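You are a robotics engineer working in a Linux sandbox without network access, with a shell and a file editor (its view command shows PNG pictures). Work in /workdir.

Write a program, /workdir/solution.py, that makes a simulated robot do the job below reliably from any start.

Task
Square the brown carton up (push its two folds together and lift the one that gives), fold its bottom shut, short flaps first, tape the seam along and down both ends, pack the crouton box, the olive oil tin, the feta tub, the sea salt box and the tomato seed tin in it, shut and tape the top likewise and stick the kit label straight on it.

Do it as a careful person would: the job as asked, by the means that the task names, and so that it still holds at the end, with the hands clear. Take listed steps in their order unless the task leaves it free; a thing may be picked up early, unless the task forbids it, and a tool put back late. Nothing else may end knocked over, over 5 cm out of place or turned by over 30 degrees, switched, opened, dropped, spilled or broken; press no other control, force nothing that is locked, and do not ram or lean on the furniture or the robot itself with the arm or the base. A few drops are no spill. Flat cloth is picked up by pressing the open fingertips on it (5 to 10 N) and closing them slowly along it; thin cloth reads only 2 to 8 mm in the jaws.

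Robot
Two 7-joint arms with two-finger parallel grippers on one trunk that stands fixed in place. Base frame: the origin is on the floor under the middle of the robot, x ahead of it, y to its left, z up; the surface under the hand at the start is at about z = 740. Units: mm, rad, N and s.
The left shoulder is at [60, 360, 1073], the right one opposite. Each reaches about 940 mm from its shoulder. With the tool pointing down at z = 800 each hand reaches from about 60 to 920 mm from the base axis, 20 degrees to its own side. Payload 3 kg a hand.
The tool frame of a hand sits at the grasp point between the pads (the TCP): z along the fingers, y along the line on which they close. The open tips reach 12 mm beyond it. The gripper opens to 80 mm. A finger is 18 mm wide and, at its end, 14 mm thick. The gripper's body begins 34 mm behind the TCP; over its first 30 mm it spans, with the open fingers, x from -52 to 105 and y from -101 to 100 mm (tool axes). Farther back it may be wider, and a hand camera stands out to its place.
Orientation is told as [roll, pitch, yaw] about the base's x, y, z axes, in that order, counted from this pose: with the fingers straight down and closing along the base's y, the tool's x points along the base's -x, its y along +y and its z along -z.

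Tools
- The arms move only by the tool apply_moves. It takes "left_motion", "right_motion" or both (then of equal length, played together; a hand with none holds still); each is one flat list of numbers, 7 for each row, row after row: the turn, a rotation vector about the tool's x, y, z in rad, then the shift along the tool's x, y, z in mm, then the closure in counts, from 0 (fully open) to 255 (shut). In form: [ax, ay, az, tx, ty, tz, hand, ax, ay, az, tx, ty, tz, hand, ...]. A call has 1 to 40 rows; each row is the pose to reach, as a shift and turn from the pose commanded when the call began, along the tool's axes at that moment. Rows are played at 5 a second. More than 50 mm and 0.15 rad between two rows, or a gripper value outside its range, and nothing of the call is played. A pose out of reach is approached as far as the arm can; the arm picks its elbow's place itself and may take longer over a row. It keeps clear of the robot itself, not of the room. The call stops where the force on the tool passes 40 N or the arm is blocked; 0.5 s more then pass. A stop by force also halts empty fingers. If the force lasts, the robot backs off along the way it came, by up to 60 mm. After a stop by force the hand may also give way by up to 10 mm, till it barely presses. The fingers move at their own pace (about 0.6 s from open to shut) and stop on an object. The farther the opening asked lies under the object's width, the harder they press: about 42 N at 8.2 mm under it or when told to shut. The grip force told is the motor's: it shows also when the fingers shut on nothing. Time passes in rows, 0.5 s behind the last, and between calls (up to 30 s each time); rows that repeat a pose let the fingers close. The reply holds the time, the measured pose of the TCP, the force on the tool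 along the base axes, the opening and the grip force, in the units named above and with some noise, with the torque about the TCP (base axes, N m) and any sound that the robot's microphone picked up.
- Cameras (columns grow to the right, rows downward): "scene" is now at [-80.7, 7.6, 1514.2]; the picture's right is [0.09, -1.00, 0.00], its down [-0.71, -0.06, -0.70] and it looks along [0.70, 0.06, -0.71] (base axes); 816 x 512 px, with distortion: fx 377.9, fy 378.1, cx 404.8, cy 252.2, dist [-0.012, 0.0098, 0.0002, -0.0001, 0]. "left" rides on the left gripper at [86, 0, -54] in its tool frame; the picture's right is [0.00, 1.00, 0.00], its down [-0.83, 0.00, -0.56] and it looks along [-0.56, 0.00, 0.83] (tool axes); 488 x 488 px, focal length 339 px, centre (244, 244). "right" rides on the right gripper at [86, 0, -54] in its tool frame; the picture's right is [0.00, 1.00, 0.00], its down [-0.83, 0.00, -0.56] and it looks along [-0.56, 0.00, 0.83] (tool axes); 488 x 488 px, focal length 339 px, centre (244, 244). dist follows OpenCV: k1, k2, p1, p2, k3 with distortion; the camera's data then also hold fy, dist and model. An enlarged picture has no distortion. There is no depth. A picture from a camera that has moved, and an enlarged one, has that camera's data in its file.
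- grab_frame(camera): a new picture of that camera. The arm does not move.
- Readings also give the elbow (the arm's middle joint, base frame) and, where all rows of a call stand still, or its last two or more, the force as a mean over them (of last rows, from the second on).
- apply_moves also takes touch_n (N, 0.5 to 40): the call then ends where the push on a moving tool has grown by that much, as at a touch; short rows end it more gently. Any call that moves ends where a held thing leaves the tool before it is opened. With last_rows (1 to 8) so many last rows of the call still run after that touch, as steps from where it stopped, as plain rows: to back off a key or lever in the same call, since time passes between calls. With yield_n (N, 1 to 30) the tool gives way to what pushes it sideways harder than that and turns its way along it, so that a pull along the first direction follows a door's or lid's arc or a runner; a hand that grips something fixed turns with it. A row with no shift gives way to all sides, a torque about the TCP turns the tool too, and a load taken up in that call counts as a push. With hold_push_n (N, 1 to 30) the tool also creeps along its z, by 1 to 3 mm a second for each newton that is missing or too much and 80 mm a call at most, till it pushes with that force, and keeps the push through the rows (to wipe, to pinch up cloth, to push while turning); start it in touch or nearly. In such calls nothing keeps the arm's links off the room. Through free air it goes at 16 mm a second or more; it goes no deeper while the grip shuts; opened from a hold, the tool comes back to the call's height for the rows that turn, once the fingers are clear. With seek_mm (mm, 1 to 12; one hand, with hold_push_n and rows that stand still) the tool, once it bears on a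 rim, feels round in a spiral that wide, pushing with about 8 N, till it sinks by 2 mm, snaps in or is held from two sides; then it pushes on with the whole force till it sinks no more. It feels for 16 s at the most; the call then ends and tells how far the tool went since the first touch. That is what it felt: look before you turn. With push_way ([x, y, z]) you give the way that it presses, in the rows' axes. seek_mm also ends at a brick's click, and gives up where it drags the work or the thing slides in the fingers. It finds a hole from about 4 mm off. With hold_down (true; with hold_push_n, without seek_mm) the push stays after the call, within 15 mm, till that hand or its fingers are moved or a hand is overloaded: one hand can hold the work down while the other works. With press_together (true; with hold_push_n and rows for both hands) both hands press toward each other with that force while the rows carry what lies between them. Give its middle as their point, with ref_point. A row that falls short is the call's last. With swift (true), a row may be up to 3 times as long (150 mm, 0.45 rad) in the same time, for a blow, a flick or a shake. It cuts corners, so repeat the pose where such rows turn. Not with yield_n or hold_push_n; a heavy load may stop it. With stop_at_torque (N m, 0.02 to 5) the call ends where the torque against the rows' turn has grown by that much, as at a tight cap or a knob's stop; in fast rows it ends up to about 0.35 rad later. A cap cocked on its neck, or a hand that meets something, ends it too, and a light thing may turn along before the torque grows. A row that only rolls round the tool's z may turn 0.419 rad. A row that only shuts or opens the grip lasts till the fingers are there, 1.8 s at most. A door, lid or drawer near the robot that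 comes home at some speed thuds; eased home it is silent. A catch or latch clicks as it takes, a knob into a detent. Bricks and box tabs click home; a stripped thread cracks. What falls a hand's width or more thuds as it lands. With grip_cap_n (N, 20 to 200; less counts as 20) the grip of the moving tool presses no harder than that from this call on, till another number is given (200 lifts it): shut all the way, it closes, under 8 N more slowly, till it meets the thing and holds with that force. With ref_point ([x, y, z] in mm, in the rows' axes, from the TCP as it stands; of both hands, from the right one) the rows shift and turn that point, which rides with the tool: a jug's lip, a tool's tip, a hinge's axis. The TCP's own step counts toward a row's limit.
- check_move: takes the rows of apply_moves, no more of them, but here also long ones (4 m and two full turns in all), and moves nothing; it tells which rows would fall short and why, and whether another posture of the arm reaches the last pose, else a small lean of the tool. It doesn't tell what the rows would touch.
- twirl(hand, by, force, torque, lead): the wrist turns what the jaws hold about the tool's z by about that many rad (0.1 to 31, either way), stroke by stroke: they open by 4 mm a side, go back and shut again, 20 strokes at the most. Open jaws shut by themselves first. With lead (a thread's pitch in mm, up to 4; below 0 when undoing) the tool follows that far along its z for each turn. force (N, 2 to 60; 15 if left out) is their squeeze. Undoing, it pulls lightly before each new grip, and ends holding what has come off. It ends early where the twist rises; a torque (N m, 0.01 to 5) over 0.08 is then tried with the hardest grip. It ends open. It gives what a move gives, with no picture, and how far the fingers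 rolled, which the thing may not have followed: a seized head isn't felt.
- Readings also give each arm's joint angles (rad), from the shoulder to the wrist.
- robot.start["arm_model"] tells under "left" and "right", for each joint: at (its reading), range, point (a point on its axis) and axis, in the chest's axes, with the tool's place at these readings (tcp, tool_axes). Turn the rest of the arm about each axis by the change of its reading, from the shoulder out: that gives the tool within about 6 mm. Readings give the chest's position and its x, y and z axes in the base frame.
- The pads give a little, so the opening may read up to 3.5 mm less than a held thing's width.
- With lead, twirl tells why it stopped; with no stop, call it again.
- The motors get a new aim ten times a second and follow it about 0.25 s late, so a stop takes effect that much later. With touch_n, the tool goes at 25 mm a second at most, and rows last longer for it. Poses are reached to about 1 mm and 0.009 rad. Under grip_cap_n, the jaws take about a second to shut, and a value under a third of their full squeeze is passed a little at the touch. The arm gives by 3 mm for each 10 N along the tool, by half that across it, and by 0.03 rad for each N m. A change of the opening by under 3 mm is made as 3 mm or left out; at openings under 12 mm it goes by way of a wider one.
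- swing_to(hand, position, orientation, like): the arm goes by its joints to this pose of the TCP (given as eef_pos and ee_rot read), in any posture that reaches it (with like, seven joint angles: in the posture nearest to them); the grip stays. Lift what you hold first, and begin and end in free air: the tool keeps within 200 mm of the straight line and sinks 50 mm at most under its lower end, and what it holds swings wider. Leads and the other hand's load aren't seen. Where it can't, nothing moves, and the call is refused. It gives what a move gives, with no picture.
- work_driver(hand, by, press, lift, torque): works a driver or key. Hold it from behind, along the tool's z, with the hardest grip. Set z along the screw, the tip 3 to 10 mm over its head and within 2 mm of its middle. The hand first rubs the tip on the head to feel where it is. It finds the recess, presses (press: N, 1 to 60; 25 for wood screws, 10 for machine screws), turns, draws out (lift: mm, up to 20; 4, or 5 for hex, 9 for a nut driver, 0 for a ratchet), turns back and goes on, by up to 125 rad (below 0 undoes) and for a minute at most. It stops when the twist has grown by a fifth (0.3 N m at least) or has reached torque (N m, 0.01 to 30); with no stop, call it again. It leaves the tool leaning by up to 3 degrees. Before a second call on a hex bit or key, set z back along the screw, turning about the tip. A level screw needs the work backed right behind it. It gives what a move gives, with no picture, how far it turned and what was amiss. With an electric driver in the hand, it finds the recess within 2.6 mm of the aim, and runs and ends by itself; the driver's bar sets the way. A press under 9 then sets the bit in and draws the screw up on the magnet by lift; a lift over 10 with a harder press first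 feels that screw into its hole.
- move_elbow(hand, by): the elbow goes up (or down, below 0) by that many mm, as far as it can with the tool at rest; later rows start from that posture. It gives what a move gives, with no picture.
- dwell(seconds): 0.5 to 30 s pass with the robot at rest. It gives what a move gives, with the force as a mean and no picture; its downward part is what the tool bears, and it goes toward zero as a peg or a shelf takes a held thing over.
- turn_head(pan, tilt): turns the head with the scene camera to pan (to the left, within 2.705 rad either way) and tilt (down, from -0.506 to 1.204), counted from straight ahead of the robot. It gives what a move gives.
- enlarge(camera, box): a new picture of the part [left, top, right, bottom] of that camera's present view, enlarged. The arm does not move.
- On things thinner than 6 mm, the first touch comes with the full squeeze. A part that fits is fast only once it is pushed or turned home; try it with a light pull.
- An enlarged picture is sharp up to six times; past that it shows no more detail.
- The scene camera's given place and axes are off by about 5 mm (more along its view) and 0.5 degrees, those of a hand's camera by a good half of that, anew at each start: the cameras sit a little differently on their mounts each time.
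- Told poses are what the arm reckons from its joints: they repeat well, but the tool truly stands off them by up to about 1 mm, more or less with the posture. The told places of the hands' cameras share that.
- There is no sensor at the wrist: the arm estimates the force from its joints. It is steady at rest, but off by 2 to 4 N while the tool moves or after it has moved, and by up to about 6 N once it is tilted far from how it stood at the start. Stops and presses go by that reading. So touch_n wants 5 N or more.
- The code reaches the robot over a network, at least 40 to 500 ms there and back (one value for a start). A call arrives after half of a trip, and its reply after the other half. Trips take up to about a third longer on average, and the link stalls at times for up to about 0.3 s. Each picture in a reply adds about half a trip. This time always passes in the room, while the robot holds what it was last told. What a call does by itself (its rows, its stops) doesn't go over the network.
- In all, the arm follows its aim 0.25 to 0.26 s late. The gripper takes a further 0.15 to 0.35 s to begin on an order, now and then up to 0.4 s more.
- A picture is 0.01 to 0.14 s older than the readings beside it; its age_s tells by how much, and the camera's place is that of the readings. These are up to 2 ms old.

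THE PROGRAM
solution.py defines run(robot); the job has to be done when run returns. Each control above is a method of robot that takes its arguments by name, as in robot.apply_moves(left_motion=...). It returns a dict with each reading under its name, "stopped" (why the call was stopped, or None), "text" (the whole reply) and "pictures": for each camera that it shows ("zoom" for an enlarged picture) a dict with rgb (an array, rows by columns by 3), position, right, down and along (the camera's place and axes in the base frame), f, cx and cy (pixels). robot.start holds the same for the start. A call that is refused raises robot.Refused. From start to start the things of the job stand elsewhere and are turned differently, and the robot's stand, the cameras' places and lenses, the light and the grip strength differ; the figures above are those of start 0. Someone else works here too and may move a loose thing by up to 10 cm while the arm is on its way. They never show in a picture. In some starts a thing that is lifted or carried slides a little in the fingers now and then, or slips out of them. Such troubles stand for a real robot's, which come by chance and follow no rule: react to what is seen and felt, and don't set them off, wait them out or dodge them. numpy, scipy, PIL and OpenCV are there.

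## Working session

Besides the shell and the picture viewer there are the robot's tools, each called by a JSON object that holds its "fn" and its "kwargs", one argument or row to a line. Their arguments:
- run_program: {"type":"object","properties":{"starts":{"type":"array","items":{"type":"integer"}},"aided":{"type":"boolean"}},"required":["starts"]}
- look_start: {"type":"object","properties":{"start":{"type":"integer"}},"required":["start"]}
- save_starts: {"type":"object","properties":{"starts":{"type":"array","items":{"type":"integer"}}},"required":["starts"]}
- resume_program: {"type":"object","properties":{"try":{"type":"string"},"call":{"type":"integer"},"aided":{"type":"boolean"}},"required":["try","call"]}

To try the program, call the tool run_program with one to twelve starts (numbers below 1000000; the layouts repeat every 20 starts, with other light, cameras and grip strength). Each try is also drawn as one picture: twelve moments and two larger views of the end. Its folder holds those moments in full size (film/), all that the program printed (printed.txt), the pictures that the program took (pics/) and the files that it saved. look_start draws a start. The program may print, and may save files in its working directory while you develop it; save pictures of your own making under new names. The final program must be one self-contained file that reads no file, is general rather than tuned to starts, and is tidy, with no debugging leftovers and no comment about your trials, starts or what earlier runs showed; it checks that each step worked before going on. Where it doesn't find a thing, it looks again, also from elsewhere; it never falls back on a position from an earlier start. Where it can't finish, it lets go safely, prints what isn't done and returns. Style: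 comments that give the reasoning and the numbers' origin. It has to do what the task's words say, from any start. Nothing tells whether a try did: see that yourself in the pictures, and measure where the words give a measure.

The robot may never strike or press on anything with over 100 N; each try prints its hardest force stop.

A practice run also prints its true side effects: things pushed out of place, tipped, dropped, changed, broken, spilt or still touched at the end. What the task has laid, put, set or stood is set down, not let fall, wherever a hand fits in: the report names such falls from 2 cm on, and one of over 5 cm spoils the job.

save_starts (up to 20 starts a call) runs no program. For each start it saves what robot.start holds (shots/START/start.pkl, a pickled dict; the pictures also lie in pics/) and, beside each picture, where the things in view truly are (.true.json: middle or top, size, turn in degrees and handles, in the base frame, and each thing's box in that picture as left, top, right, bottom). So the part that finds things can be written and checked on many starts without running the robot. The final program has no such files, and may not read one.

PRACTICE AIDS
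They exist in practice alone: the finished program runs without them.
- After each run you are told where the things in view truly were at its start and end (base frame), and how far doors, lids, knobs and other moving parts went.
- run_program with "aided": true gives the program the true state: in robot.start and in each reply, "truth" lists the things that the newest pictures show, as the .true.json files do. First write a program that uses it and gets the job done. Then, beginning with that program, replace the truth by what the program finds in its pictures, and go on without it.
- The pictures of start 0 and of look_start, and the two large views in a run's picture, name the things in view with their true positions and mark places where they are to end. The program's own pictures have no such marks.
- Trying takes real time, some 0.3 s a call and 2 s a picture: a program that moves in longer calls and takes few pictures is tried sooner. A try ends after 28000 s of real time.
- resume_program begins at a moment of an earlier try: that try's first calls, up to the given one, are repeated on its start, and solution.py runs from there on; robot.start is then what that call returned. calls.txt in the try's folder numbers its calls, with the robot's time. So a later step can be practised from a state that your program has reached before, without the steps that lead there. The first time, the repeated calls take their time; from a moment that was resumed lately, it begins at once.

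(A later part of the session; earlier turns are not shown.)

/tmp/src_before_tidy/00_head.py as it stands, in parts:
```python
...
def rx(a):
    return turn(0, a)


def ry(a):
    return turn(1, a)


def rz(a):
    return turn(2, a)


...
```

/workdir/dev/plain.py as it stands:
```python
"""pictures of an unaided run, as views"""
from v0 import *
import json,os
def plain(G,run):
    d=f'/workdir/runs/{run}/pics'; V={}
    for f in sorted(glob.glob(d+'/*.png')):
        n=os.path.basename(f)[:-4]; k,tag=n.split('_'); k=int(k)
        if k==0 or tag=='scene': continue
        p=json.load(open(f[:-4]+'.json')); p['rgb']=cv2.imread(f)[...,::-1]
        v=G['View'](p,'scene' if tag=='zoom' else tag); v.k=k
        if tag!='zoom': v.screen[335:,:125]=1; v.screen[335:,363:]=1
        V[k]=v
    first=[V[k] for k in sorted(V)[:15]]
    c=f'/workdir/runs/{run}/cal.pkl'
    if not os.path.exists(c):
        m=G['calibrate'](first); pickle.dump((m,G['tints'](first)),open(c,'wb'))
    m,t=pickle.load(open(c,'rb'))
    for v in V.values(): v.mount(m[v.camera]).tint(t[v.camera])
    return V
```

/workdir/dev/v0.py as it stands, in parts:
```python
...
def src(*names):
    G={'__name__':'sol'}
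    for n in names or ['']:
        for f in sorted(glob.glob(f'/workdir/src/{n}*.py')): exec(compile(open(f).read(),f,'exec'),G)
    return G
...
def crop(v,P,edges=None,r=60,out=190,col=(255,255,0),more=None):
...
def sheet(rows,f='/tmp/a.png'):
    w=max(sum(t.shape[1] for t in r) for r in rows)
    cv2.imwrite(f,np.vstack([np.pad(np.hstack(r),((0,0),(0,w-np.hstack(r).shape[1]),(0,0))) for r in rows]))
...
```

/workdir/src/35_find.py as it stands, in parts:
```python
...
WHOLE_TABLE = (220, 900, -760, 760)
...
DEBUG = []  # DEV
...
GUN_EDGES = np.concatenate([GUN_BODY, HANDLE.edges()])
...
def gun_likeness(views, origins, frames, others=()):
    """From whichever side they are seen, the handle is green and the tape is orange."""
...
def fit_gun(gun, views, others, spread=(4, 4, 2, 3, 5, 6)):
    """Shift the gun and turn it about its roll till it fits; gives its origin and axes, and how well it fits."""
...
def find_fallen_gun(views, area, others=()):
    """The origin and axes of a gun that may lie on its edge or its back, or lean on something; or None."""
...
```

View /tmp/a.png

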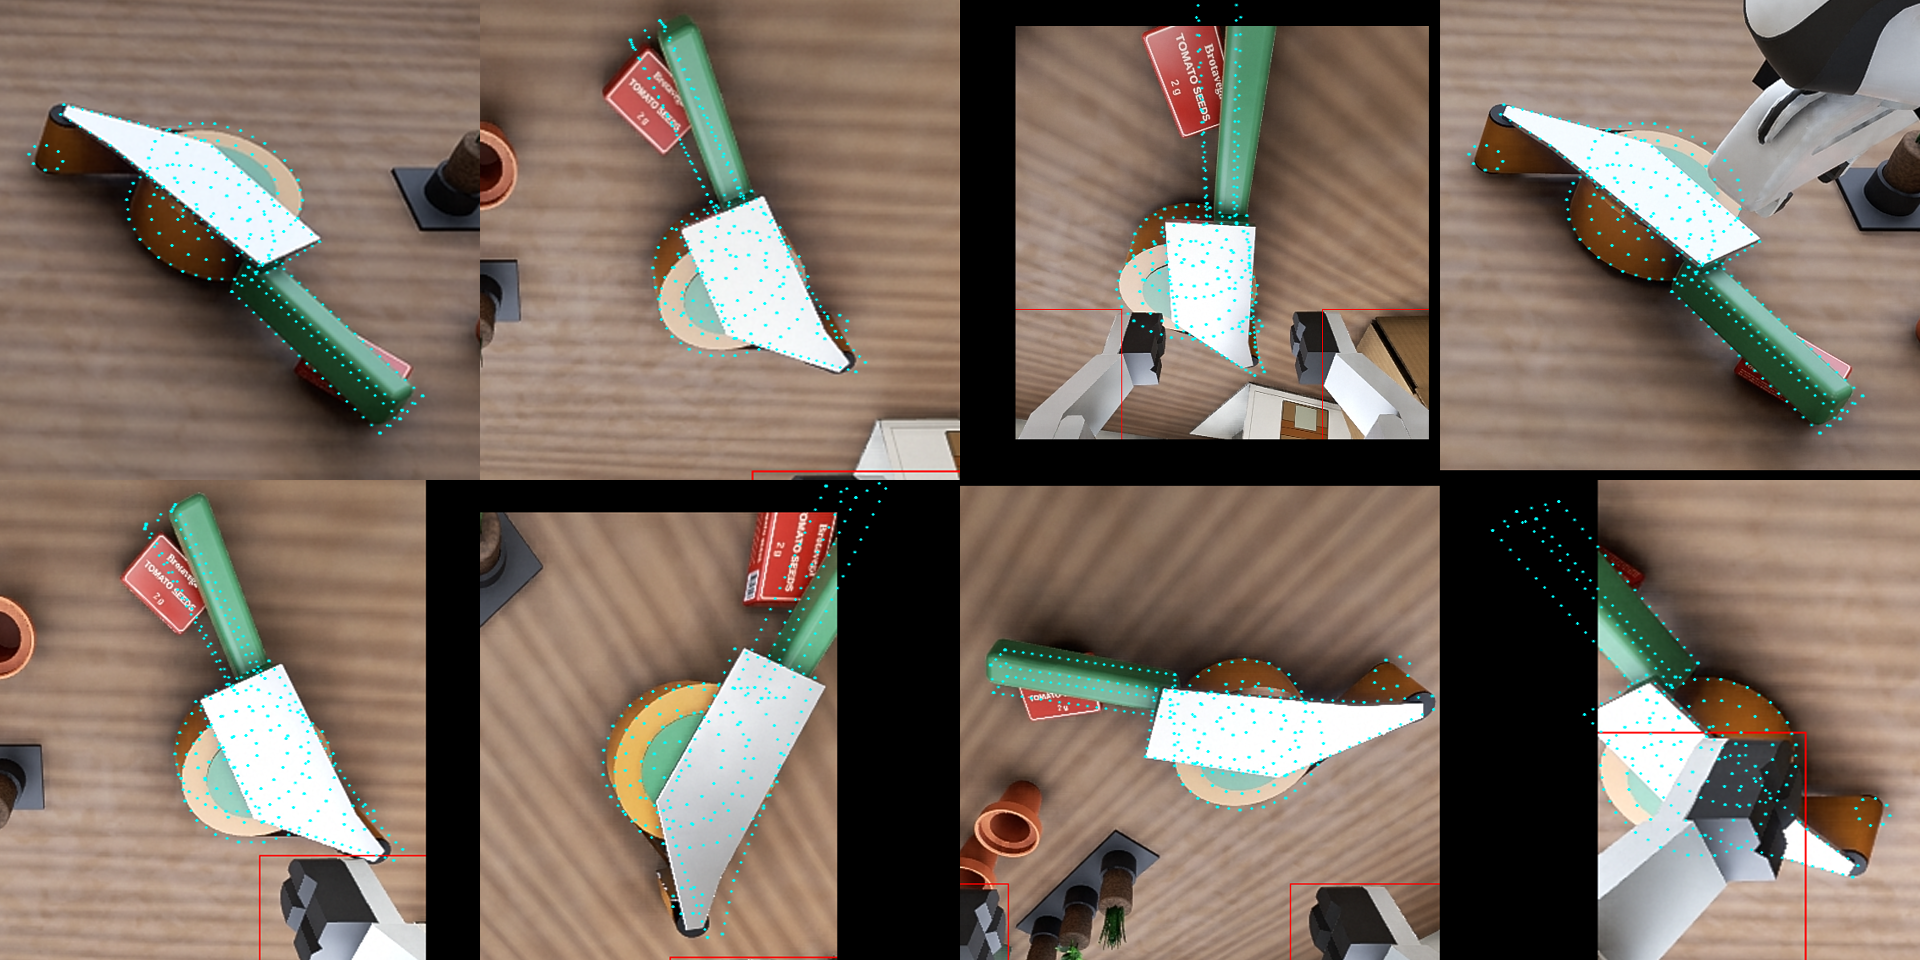

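```bash
cd /workdir && cat src/20_move.py; cat dev/gun_truth.py
```

```text
# ---------------------------------------------------------------------------------------------
# Moving

FAST, SLOW, CREEP = 45, 11, 3  # mm a row. A knock rises by about 5 N for each mm a row.
NO_LOAD = np.zeros((0, 4))


class Stopped(Exception):
    """A move did not get to its end."""


def shifted(step, by, opening=None):
    return step[0] + by, step[1], step[2] if opening is None else opening


def back(step, by, opening=None):
    """The step drawn back along the fingers."""
    return shifted(step, -by * step[1][:, 2], opening)


def between(a, b, part):
    return a[0] + (b[0] - a[0]) * part, a[1] @ rotmat(rotvec(a[1].T @ b[1]) * part), b[2]


def distance(a, b):
    """Shift (mm) and turn (rad) between two poses."""
    return norm(b[0] - a[0]), norm(rotvec(a[1].T @ b[1]))


def filled(paths, pace, turning=None):
    """Paths of equal length with steps put in, so that none is longer than the pace."""
    turning = turning or min(0.14, max(0.05, pace / 130))
    out = [[p[0]] for p in paths]
    for i in range(1, len(paths[0])):
        n = max(int(np.ceil(max(s / pace, t / turning, 1e-3))) for s, t in (distance(p[i - 1], p[i]) for p in paths))
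        for o, p in zip(out, paths):
            o += [between(p[i - 1], p[i], k / n) for k in range(1, n + 1)]
    return out


class Arms:
    """Keeps each hand's aim, as rows are counted from it, and the last readings."""

    def __init__(self, robot):
        self.robot, self.reading = robot, robot.start
        self.aim = {h: (*self.pose(h), 80) for h in HANDS}
        self.load = {h: NO_LOAD for h in HANDS}
        self.width = {}  # the opening with which a hand took what it holds
        self.heard = ''

    def pose(self, hand):
        turned = Rotation.from_euler('xyz', self.reading[hand + '_ee_rot']).as_matrix()
        return np.array(self.reading[hand + '_eef_pos'], float), turned @ DOWN

    def joints(self, hand):
        return np.array(self.reading[hand + '_joint angles'], float)

    def force(self, hand):
        return np.array(self.reading[hand + '_ft_force'], float)

    def opening(self, hand):
        return self.reading[hand + '_opening']

    def balls(self, hand):
        return all_balls(self.joints(hand), hand, self.load[hand])

    def anchor(self, *hands):
        """Count from where a free hand really is; that takes out its sag and its lag."""
        for h in hands:
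            self.aim[h] = (*self.pose(h), self.aim[h][2])

    def take(self, reply):
        self.reading = reply
        self.heard += ' '.join(t for t in reply['text'].split('\n') if t.startswith('heard'))

    def trouble(self):
        """Why the last call was stopped, or None. A thing can also slip out between two calls."""
        empty = [h for h, width in self.width.items() if self.opening(h) < width - 8]
        return f'({empty[0]} hand): the held thing left the tool' if empty else self.reading['stopped']

    def rows(self, hand, steps):
        p0, r0, _ = self.aim[hand]
        return [float(v) for p, r, opening in steps
                for v in (*rotvec(r0.T @ r), *(r0.T @ (p - p0)), round(255 * (1 - opening / 80)))]

    def move(self, pace=SLOW, rest=1, touch=None, cap=None, **paths):
        """Take one hand or both through their steps. With touch, tells whether a touch ended it."""
        hands = list(paths)
        steps = filled([[self.aim[h]] + list(paths[h]) for h in hands], pace)
        steps = [s[1:] + s[-1:] * rest for s in steps]
        options = {k: v for k, v in (('touch_n', touch), ('grip_cap_n', cap)) if v}
        for i in range(0, len(steps[0]), 40):
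            part = {h: s[i:i + 40] for h, s in zip(hands, steps)}
            self.take(self.robot.apply_moves(**{h + '_motion': self.rows(h, s) for h, s in part.items()}, **options))
            self.aim.update({h: s[-1] for h, s in part.items()})
            why = self.trouble()
            if not why and any(np.greater(distance(self.pose(h), self.aim[h]), (16, 0.12)).any() for h in hands):
                why = 'out of reach'
            if why:
                self.anchor(*hands)
                if touch and 'as much as was asked' in why:
                    return True
                raise Stopped(why)
        return False

    def jaws(self, cap=None, rest=3, **openings):
        for last in (False, True):  # the jolt of jaws that meet a thing can stop the call
            try:
                return self.move(rest=rest, cap=cap, **{h: [shifted(self.aim[h], 0, o)] for h, o in openings.items()})
            except Stopped as why:
                if last or 'passed its limit' not in str(why):
                    raise

    def press(self, force, reach, rest=None, **ways):
        """Feel forward, each hand along its way, till it pushes with the force; False if none is met.

        The arms give by about 0.3 mm for each newton. rest: the forces that were read in free air.
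        """
        rest, gone = rest or {h: self.force(h) for h in ways}, dict.fromkeys(ways, 0.0)
        for _ in range(25):
            lack = {h: force + (self.force(h) - rest[h]) @ way for h, way in ways.items()}
            if all(-0.5 * force < miss < 0.15 * force for miss in lack.values()):
                return True
            if max(gone.values()) > reach:
                break
            step = {h: np.clip(0.28 * miss, -3, 3) for h, miss in lack.items()}
            gone = {h: gone[h] + step[h] for h in ways}
            try:
                self.move(CREEP, **{h: [shifted(self.aim[h], step[h] * way)] for h, way in ways.items()})
            except Stopped as why:  # a fingertip's edge can jolt as it meets a thing; that leaves no load behind
                if 'passed its limit' not in str(why) or any(norm(self.force(h) - rest[h]) > 10 for h in ways):
                    raise
        return False

    def nudge(self, pace=SLOW, **shifts):
        self.move(pace, **{h: [shifted(self.aim[h], by)] for h, by in shifts.items()})

    def ease(self, pace=SLOW, **paths):
        """Move in free air as far as it goes: the steps need not be reached."""
        for hand, path in paths.items():
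            try:
                self.move(pace, **{hand: path})
            except Stopped as why:
                if 'left the tool' in str(why):
                    raise

    def lift(self, level, *hands):
        self.ease(FAST, **{h: [shifted(self.aim[h], Z * (level - self.aim[h][0][2]))] for h in hands
                           if self.aim[h][0][2] < level})

    def swing(self, hand, goal):
        """Go to a posture. swing_to takes only ways on which the tool goes nearly straight, so go in legs.

        Nor does it fold the elbow as far as plain rows do; there they take over.
        """
        at = self.joints(hand)
        todo = list(np.linspace(at, goal, int(np.abs(goal - at).max() / 0.9) + 2)[1:])
        while todo:
            p, r = tool_pose(todo[0], hand)
            try:
                self.take(self.robot.swing_to(hand=hand, position=p.tolist(), like=todo[0].tolist(),
                                              orientation=Rotation.from_matrix(r @ DOWN).as_euler('xyz').tolist()))
            except self.robot.Refused:
                if np.abs(todo[0] - at).max() > 0.2:
                    todo.insert(0, (at + todo[0]) / 2)
                    continue
                if max(at[3], todo[0][3]) < 2.8:
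                    return False
                self.ease(25, **{hand: [(p, r, self.aim[hand][2])]})
            self.anchor(hand)
            if self.trouble():
                raise Stopped(self.trouble())
            at = todo.pop(0)
        return True

    def travel(self, hand, path, boxes, alone):
        """Go to the path's first step, round the blocks, in a posture that suits the whole path.

        alone: the other arm stays where it is while this one is on the path.
        """
        other = self.balls(OTHER[hand])
        q, margin, _ = follow(filled([path], 60, 0.25)[0], hand, boxes, other if alone else None)
        if margin.max(initial=-1) < -0.2:
            raise Stopped(f'no posture of the {hand} arm fits')

        def gap(q):
            return ball_gap(*all_balls(q, hand, self.load[hand]), boxes, other)

        worth = posture_worth(q, np.minimum(margin, gap(q) / 50 + 0.1))
        goal = q[(worth - 0.04 * norm(q - self.joints(hand))).argmax()]
        for need in (30, 55, 80, 15):  # where the robot refuses a way, it wants more room from itself
            way = route(self.joints(hand), goal, gap, need)
            if way and all(self.swing(hand, corner) for corner in way[1:]):
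                break
        else:
            if norm(self.joints(hand) - goal) > 0.5:
                raise Stopped(f'no free way for the {hand} arm')
        self.move(**{hand: [path[0]]})
        self.anchor(hand)
import numpy as np
from scipy.optimize import least_squares
from scipy.spatial.transform import Rotation as Rt
def gun_truth(t, prefer=0):
    """origin, frame from centre, handle, yaw and tilt; the roll's sign is told by the handle's place"""
    c,h=np.array(t['centre'],float),np.array(t['handles'][0],float); best=[]
    for r0 in (0,60,-60,120,-120,180):
        def F(x): return Rt.from_euler('xyz',x,degrees=True).as_matrix()
        def miss(x):
            R=F(x); return np.r_[R@(-92.5,-16.8,0)-(h-c), (np.degrees(np.arccos(np.clip(R[2,2],-1,1)))-t['tilt'])*1.5, (x[2]-t['yaw']+180)%360-180]
        s=least_squares(miss,(r0+1,1,t['yaw'])); R=F(s.x); o=c-R@(-141.5,49.5,0)
        low=min((o+R@p)[2] for p in [(-105+54*np.cos(a),60+54*np.sin(a),z) for a in np.arange(0,6.3,.3) for z in(-24,24)]+[(-295,y,z) for y in(22,43) for z in(-15,15)]+[(0,0,25),(0,0,-29)])
        best.append((s.cost+0.2*max(0,738-low)**2,o,R,s.x))
    return min(best,key=lambda b:b[0])[1:]
```

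```bash
cd /workdir && cat src/10_arm.py src/05_box.py; grep -n "GUN_GRIP\|def gun\|def find_gun_grip\|TAPE_WAY" -r src | head -30
```

```text
# ---------------------------------------------------------------------------------------------
# The arms' geometry. It is that of the right arm with all joints at 0, as the arm model of the
# robot tells it; the left arm is its mirror image. Joint angles are in rad.

LIMITS = np.array([[-2.86, 2.86], [-1.73, 1.73], [-2.86, 2.86], [0.1, 3.04], [-2.86, 2.86], [-0.58, 3.12],
                   [-3.65, 2.08]])
EASY = np.array([0.3, 0.2, 0.1, 2.0, 0, 1.2, 0])  # elbow up, forearm not twisted
SHOULDER = np.array([60, -360, 1073.0])
UPPER_ARM, FOREARM, WRIST = np.array([[82.5, 0, 316], [-82.5, 0, 384], [-88, 0, 207.1]])
MIRROR = {'left': np.diag([1.0, -1, 1]), 'right': np.eye(3)}

# The hand in its tool axes, as the robot's description and the pictures show it.
HAND_BOXES = [Box((0, 0, -71), np.eye(3), (44, 202, 74)),      # body
              Box((-41, 0, -61), np.eye(3), (22, 34, 38)),     # the black box on its back
              Box((89, 0, -63), np.eye(3), (32, 32, 34)),      # camera
              Box((48, 0, -66), np.eye(3), (52, 16, 20))]      # the camera's stalk
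HAND_BALLS = np.array([[0, 0, -5, 22], [0, 40, -15, 27], [0, -40, -15, 27], [0, 72, -70, 46], [0, -72, -70, 46],
                       [-5, 0, -68, 52], [89, 0, -63, 28]], float)


def skin(box, pitch=14):
    """Points on the faces of a block."""
    p = np.stack(np.meshgrid(*[np.linspace(-1, 1, int(2 * h / pitch) + 2) for h in box.half]), -1).reshape(-1, 3)
    return box.at(p[np.abs(p).max(1) == 1] * box.half)


HAND_SKIN = np.concatenate([skin(b) for b in HAND_BOXES])


def finger(opening, side):
    """A finger is 18 wide; it is 14 thick at its tip and flares to 26."""
    return np.array([(x, side * (opening / 2 + y * thick), z) for z, thick in ((12, 14), (-6, 20), (-25, 26), (-34, 26))
                     for x in (-9, 9) for y in (0, 1)])


def hand_points(step):
    p, r, opening = step
    return p + np.concatenate([HAND_SKIN, finger(opening, 1), finger(opening, -1)]) @ r.T


def link_axes(q):
    a = np.degrees(q)
    upper = rz(a[..., 0]) @ ry(a[..., 1]) @ rz(a[..., 2])
    fore = upper @ ry(a[..., 3])
    rolled = fore @ rz(a[..., 4])
    wrist = rolled @ ry(a[..., 5])
    return upper, fore, rolled, wrist, wrist @ rz(a[..., 6])


def tool_pose(q, hand):
    upper, fore, _, wrist, tool = link_axes(q)
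    m = MIRROR[hand]
    return (SHOULDER + upper @ UPPER_ARM + fore @ FOREARM + wrist @ WRIST) @ m, m @ tool @ m


def postures(step, hand):
    """Joint angles that reach a pose: four in closed form for each angle of the last joint."""
    m, q7 = MIRROR[hand], np.arange(LIMITS[6, 0] + 0.03, LIMITS[6, 1], 0.04)
    wrist = m @ step[1] @ m @ rz(-np.degrees(q7))
    w = m @ step[0] - SHOULDER - wrist @ WRIST
    a, b = norm(UPPER_ARM), norm(FOREARM)
    found = []
    with np.errstate(invalid='ignore'):
        q4 = (np.arccos(((w * w).sum(-1) - a * a - b * b) / (2 * a * b))
              + np.arctan2(UPPER_ARM[0], UPPER_ARM[2]) - np.arctan2(FOREARM[0], FOREARM[2]))
        u, v = FOREARM + UPPER_ARM @ ry(np.degrees(q4)), np.einsum('nji,nj->ni', wrist, w)
        for bend in (1, -1):
            reach = bend * np.sqrt(u[:, 0] ** 2 - v[:, 1] ** 2)
            q5 = np.arctan2(0, u[:, 0]) - np.arctan2(v[:, 1], reach)
            q6 = np.arctan2(reach, u[:, 2]) - np.arctan2(v[:, 0], v[:, 2])
            upper = wrist @ ry(-np.degrees(q6)) @ rz(-np.degrees(q5)) @ ry(-np.degrees(q4))
            for s in (1, -1):
                found.append(np.stack([np.arctan2(s * upper[:, 1, 2], s * upper[:, 0, 2]),
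                                       s * np.arccos(np.clip(upper[:, 2, 2], -1, 1)),
                                       np.arctan2(s * upper[:, 2, 1], -s * upper[:, 2, 0]), q4, q5, q6, q7], -1))
    middle = LIMITS.mean(1)
    q = middle + wrap(np.concatenate(found) - middle, 2 * np.pi)
    return q[joint_margin(q) > 0]


def joint_margin(q):
    return np.nan_to_num(np.minimum(q - LIMITS[:, 0], LIMITS[:, 1] - q).min(-1), nan=-1)


ARM_RADII = np.array([62, 62, 62, 58, 58, 60, 60, 52, 42, 42, 54, 54, 50, 48, 48, 48, 48], float)


def arm_balls(q, hand):
    """Middles of the balls (ARM_RADII) that cover upper arm, elbow, forearm and wrist."""
    upper, fore, rolled, wrist, _ = link_axes(q)
    elbow = SHOULDER + upper @ UPPER_ARM
    joint = elbow + fore @ FOREARM
    parts = [(SHOULDER + 0 * elbow, upper, [(0, 0, 120), (0, 0, 190), (0, 0, 250)]),
             (elbow, upper, [(0, -55, 0), (0, 55, 0)]),
             (joint, rolled, [(0, 0, -290), (0, 0, -230), (0, 35, -170), (0, 80, -120), (0, 80, -70), (0, 40, 0),
                              (0, 76, 0), (0, 0, 0)]),
             (joint, wrist, [(-88, 0, t) for t in (-30, 3, 35, 70)])]
    return np.concatenate([o[..., None, :] + np.array(p, float) @ np.swapaxes(r, -1, -2) for o, r, p in parts],
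                          -2) @ MIRROR[hand]


def all_balls(q, hand, load):
    """Middles and radii of the balls that cover the arm, the hand and its load (tool axes)."""
    p, r = tool_pose(q, hand)
    carried = np.r_[HAND_BALLS, load]
    return (np.concatenate([arm_balls(q, hand), p[..., None, :] + carried[:, :3] @ np.swapaxes(r, -1, -2)], -2),
            np.r_[ARM_RADII, carried[:, 3]])


def ball_gap(centres, radii, boxes, other=None):
    """The least room between the balls of an arm and the table, the robot and the blocks."""
    x, y, z = np.moveaxis(centres, -1, 0)
    # Toward the sides the table holds things up to 110 mm high that are not looked at.
    gap = z - TABLE - np.clip((np.abs(y) + radii - 560) * 1.5, 0, 110)
    gap = np.minimum(gap, np.hypot(x + 110, y) - 90)  # trunk and head
    post = np.hypot(x - SHOULDER[0], np.abs(y) + SHOULDER[1]) - 72 + np.maximum(0, z - 1130)  # under the shoulders
    gap[..., 10:] = np.minimum(gap, post)[..., 10:]
    for box in boxes:
        gap = np.minimum(gap, box.distance(centres))
    if other is not None:
        gap = np.minimum(gap, (norm(centres[..., None, :] - other[0]) - other[1]).min(-1))
    gap = (gap - radii).min(-1)
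    n = len(ARM_RADII)
    if len(radii) > n:  # the hand against its own upper arm
        own = norm(centres[..., n:, None, :] - centres[..., None, :7, :]) - radii[n:, None] - radii[:7]
        gap = np.minimum(gap, own.min((-1, -2)))
    return gap


def follow(path, hand, boxes=(), other=None):
    """The postures at the first step, the worst margin along the path from each, and those at its end.

    Like the robot, it takes each step with the least turn of the joints, and where one is at its limit
    it makes do with the others. The margin is the distance from the limits in rad, or the arm's room
    from the blocks and the other arm in units of 100 mm; it is below 0 where a step is missed.
    """
    m, first = MIRROR[hand], postures(path[0], hand)
    q, worst = first, np.ones(len(first))
    for p, r, _ in path if len(first) else ():
        free = np.ones(q.shape, bool)
        for _ in range(3):
            upper, fore, rolled, wrist, tool = link_axes(q)
            elbow = SHOULDER + upper @ UPPER_ARM
            joint = elbow + fore @ FOREARM
            tip = joint + wrist @ WRIST
            about = np.stack([Z + 0 * tip, rz(np.degrees(q[:, 0]))[..., 1], upper[..., 2], upper[..., 1], fore[..., 2],
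                              rolled[..., 1], wrist[..., 2]], 1)
            lever = tip[:, None] - np.stack([SHOULDER + 0 * tip] * 3 + [elbow, joint, joint, tip], 1)
            # 300 mm count as 1 rad.
            effect = np.concatenate([np.cross(about, lever) / 300, about], -1) * free[..., None]
            miss = np.c_[(m @ p - tip) / 300, rotvec(m @ r @ m @ np.swapaxes(tool, 1, 2))]
            damped = np.swapaxes(effect, 1, 2) @ effect + 1e-4 * np.eye(6)
            q = q + (effect @ np.linalg.solve(damped, miss[..., None]))[..., 0]
            free &= (q > LIMITS[:, 0]) & (q < LIMITS[:, 1])
            q = np.clip(q, *LIMITS.T)
        balls = arm_balls(q, hand)  # the last four lie on the tool's axis, in whichever posture
        worst = np.minimum.reduce([worst, joint_margin(q), 0.4 - 20 * norm(miss),
                                   ball_gap(balls, ARM_RADII, (), other) / 100,
                                   ball_gap(balls[:, :-4], ARM_RADII[:-4], boxes) / 100])
    return first, worst, q


def posture_worth(q, margin):
    return np.minimum(margin, 0.3) + 2 * np.minimum(margin, 0.15) - 0.04 * norm(q - EASY)


def route(start, goal, gap, need):
    """Corners of a way through joint space that keeps this much room, or None."""
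    rng = np.random.default_rng(need)
    ends = gap(np.array([start, goal]))

    def free(a, b):
        q = np.linspace(a, b, int(np.abs(b - a).max() / 0.04) + 2)
        # Near its ends the way cannot have more room than they have.
        least = np.minimum(ends[0] - 3 + 40 * np.abs(q - start).max(1), ends[1] - 3 + 40 * np.abs(q - goal).max(1))
        return (gap(q) >= np.minimum(need, least)).all()

    def nearby(count, *spreads):
        q = start + (goal - start) * rng.random((count, 1)) + rng.normal(0, rng.choice(spreads, (count, 1)), (count, 7))
        return np.clip(q, LIMITS[:, 0] + 0.1, LIMITS[:, 1] - 0.1)

    if free(start, goal):
        return [start, goal]
    # One corner mostly does. The shortest ways, for the tool and for the joints, are tried first.
    corners = nearby(2000, 0.1, 0.2, 0.4)
    corners = corners[gap(corners) > need]
    length = sum(norm(tool_pose(corners, 'right')[0] - tool_pose(q, 'right')[0]) + 100 * norm(corners - q)
                 for q in (start, goal))
    for q in corners[length.argsort()[:400:2]]:
        if free(start, q) and free(q, goal):
            return [start, q, goal]
    trees = [[start]], [[goal]]  # else two trees grow till they meet; a branch is its whole way from the root
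    for i, q in enumerate(nearby(4000, 0.3, 0.9)):
        mine, theirs = trees[i % 2], trees[1 - i % 2]
        branch = mine[norm(np.array([b[-1] for b in mine]) - q).argmin()]
        q = branch[-1] + (q - branch[-1]) * min(1, 0.8 / norm(q - branch[-1]))
        if not free(branch[-1], q):
            continue
        mine.append(branch + [q])
        rest = theirs[norm(np.array([b[-1] for b in theirs]) - q).argmin()]
        if free(q, rest[-1]):
            way = (mine[-1] + rest[::-1])[::1 - 2 * (i % 2)]
            corners, at = [start], 0
            while at < len(way) - 1:
                at = next(j for j in range(len(way) - 1, at, -1) if j == at + 1 or free(way[at], way[j]))
                corners.append(way[at])
            return corners
    return None


class Box:
    """A block: its middle, its axes and its size along them."""

    CORNERS = np.array(list(itertools.product((-1, 1), repeat=3)))

    def __init__(self, centre, axes, size):
        self.centre, self.axes, self.half = np.array(centre, float), axes, np.array(size, float) / 2

    def at(self, local):
        return self.centre + np.asarray(local, float) @ self.axes.T

    def corners(self):
        return self.at(self.CORNERS * self.half)

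    def yaw(self):
        return np.degrees(np.arctan2(self.axes[1, 0], self.axes[0, 0]))

    def distance(self, points):
        """How far points lie outside; below 0 inside."""
        e = np.abs((points - self.centre) @ self.axes) - self.half
        return norm(np.maximum(e, 0)) + np.minimum(e.max(-1), 0)

    def hides(self, points, eye):
        """Whether the block lies between the eye and the points; its own outline stays seen."""
        a, d = (eye - self.centre) @ self.axes, (points - eye) @ self.axes + 1e-9
        half = np.maximum(self.half - 0.7, 0.05)
        t0, t1 = (-half - a) / d, (half - a) / d
        enter, leave = np.minimum(t0, t1).max(-1), np.maximum(t0, t1).min(-1)
        return (enter < leave) & (enter < 1) & (leave > 0)

    def edges(self, foot=True):
        """The edges as pairs of ends; without those that stand on the table unless foot."""
        ends = [(a, b) for a, b in itertools.combinations(self.CORNERS, 2)
                if np.abs(a - b).sum() == 2 and (foot or a[2] + b[2] > -2)]
        return self.at(np.array(ends) * self.half)


def top_of(box):
    return box.corners()[:, 2].max()


def standing(xy, yaw, size, foot=TABLE):
    return Box([xy[0], xy[1], foot + size[2] / 2], rz(yaw), size)
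src/67_tape.py:10:def gun_is_there(job, hand):
src/67_tape.py:165:        if job.gun_home and (not lies_flat(job.seen['tape gun']) or grip_worth(job, 'right', GUN_GRIP) < 0):
src/67_tape.py:168:        elif grasp_gun(job, 'right', GUN_GRIP):
src/67_tape.py:193:    def gun(y, height, angle):
src/67_tape.py:207:        'right': [placed(job.grip['right'], *c.gun(*way)) for way in [(-175, 80, 5)] + TAPE_WAY], 'left': hold(c)})
src/35_find.py:171:def gun_boxes(origin, frame):
src/35_find.py:185:def gun_likeness(views, origins, frames, others=()):
src/40_steps.py:195:    def gun(self, y, height, angle):
src/40_steps.py:286:GUN_GRIP = (np.array([-176, 32.7, 5.0]), ry(-25) @ DOWN @ rz(180), 22)
src/40_steps.py:289:def gun_at(pose, grip):
src/40_steps.py:295:def find_gun_grip(views, pose, guess):
src/40_steps.py:312:TAPE_WAY = [(-175, -50, 5), (-136, -50, 5), (-136, 12, 5), (0, 12, 5), (112, 12, 5), (112, 12, -58), (136, 12, -58),
src/45_plan.py:40:    run = [placed(GUN_GRIP, *c.gun(*way)) for way in TAPE_WAY]
src/45_plan.py:184:        guns = [c.gun(*way) for way in TAPE_WAY]
src/45_plan.py:187:                    underside([placed(GUN_GRIP, *g) for g in guns], [b for g in guns for b in gun_boxes(*g)]), places),
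```

```bash
cd /workdir && cat > /tmp/t.py <<'E'
from plain import *
G=src(); globals().update(G)
def desc(g): return '%s %s'%(np.round(g[0]+g[1]@(-141.5,49.5,0)),np.round(Rotation.from_matrix(g[1]).as_euler('xyz',degrees=True),1))
V=plain(G,'104_start111')
W=[V[k] for k in (221,223,227,228,245,251,260)]
R=[]
for yaw in (24,28,32):
  for pitch in (-3,0,3):
    F=rz(yaw)@ry(pitch)@rx(180); g=(np.array([481,-418,773])-F@(-141.5,49.5,0),F)
    g,q=fit_gun(g,W,()); g,q=fit_gun(g,W,(),(2,2,2,1.5,3,2)); R.append((q,g)); print('%.2f'%q,desc(g))
g=max(R,key=lambda r:r[0])[1]
pickle.dump(g,open('/tmp/g111.pkl','wb'))
E=g[0]+GUN_EDGES@g[1].T; P=g[0]+g[1]@(-141.5,49.5,0)
sheet([[crop(V[k],P,E,r=180,out=640) for k in r] for r in ((228,227,245),(251,260,221))])
E
./py /tmp/t.py
```

```text
0.33 [ 484. -415.  762.] [-179.9   -3.1   26.1]
0.43 [ 481. -417.  767.] [-179.3   -0.2   26.2]
0.60 [ 481. -417.  772.] [-175.8    2.8   27.6]
0.34 [ 484. -415.  763.] [-179.3   -2.7   26.3]
0.44 [ 482. -416.  768.] [-176.8    0.2   27.1]
0.60 [ 481. -417.  772.] [-175.8    2.7   27.6]
0.38 [ 480. -416.  768.] [-173.6   -2.5   25.7]
0.46 [ 481. -417.  771.] [-174.8    0.7   29. ]
0.62 [ 481. -417.  772.] [-175.7    3.1   27.6]
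```

View /tmp/a.png

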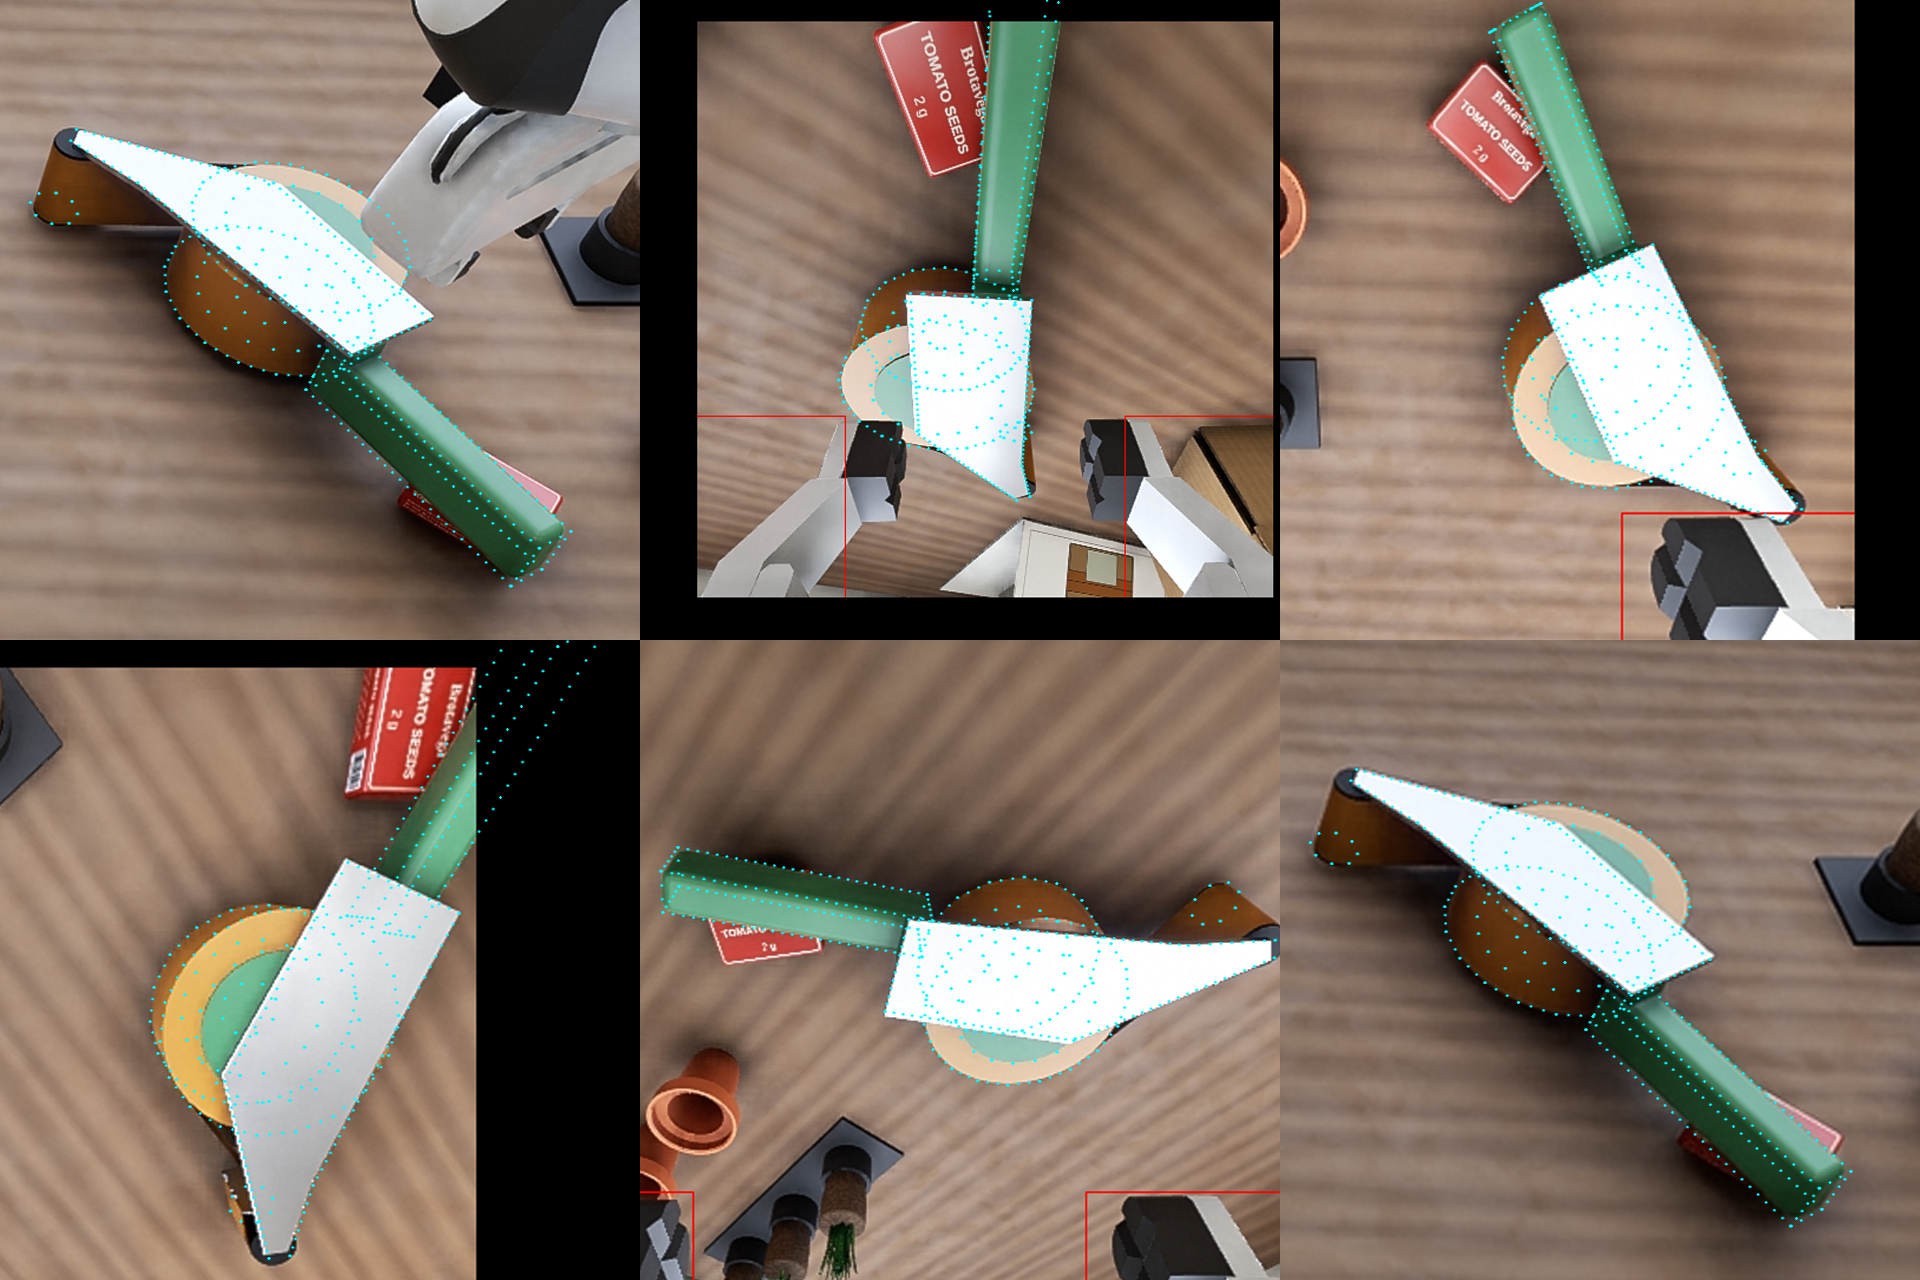

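```bash
cd /workdir && cat > /tmp/t.py <<'E'
from plain import *
G=src(); globals().update(G)
def desc(g): return '%s %s'%(np.round(g[0]+g[1]@(-141.5,49.5,0)),np.round(Rotation.from_matrix(g[1]).as_euler('xyz',degrees=True)))
V=plain(G,'104_start112')
ks=[k for k in V if k>=205]; print(ks)
ks=ks[:14]
W=[V[k] for k in ks if 228<=k<=232]; DEBUG[:]=[0]; t=time.time()
g=find_fallen_gun(W,WHOLE_TABLE); F=sorted(DEBUG[-1],key=lambda f:-f[1]); DEBUG.clear()
print(len(W),'%.0fs'%(time.time()-t),[('%.2f'%q,desc(g),'%.2f'%gun_likeness(W,g[0][None],g[1][None])[0]) for g,q in F])
g=F[0][0]
g2,q=fit_gun(g,[V[237],V[238]],()); print(q,desc(g2))
E=g[0]+GUN_EDGES@g[1].T; P=g[0]+g[1]@(-141.5,49.5,0)
sheet([[crop(V[k],P,E,r=220,out=560) for k in r] for r in ((229,230,232),(237,238))])
E
./py /tmp/t.py
```

```text
[210, 211, 213, 214, 215, 219, 220, 228, 229, 230, 231, 232, 237, 238, 245, 246, 247, 248, 249, 254, 255, 262, 263, 264, 265, 266, 271, 272, 279, 280, 281, 282, 283, 288, 289, 296, 297, 298, 299, 300, 305, 306, 313, 314, 315, 316, 317, 322, 323, 330, 331, 332, 333, 334, 339, 340, 347, 348, 349, 350, 351, 356, 357, 364, 365, 366, 367, 368, 372, 373, 381, 382, 383, 384, 385, 389, 390, 398, 399, 400, 401, 402]
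5 3s [('0.49', '[ 847. -316.  785.] [-57. -18. 122.]', '0.93'), ('0.36', '[ 819. -316.  795.] [-136.  -22.  141.]', '0.59')]
0.3913575373109266 [ 849. -316.  782.] [-57. -18. 121.]
```

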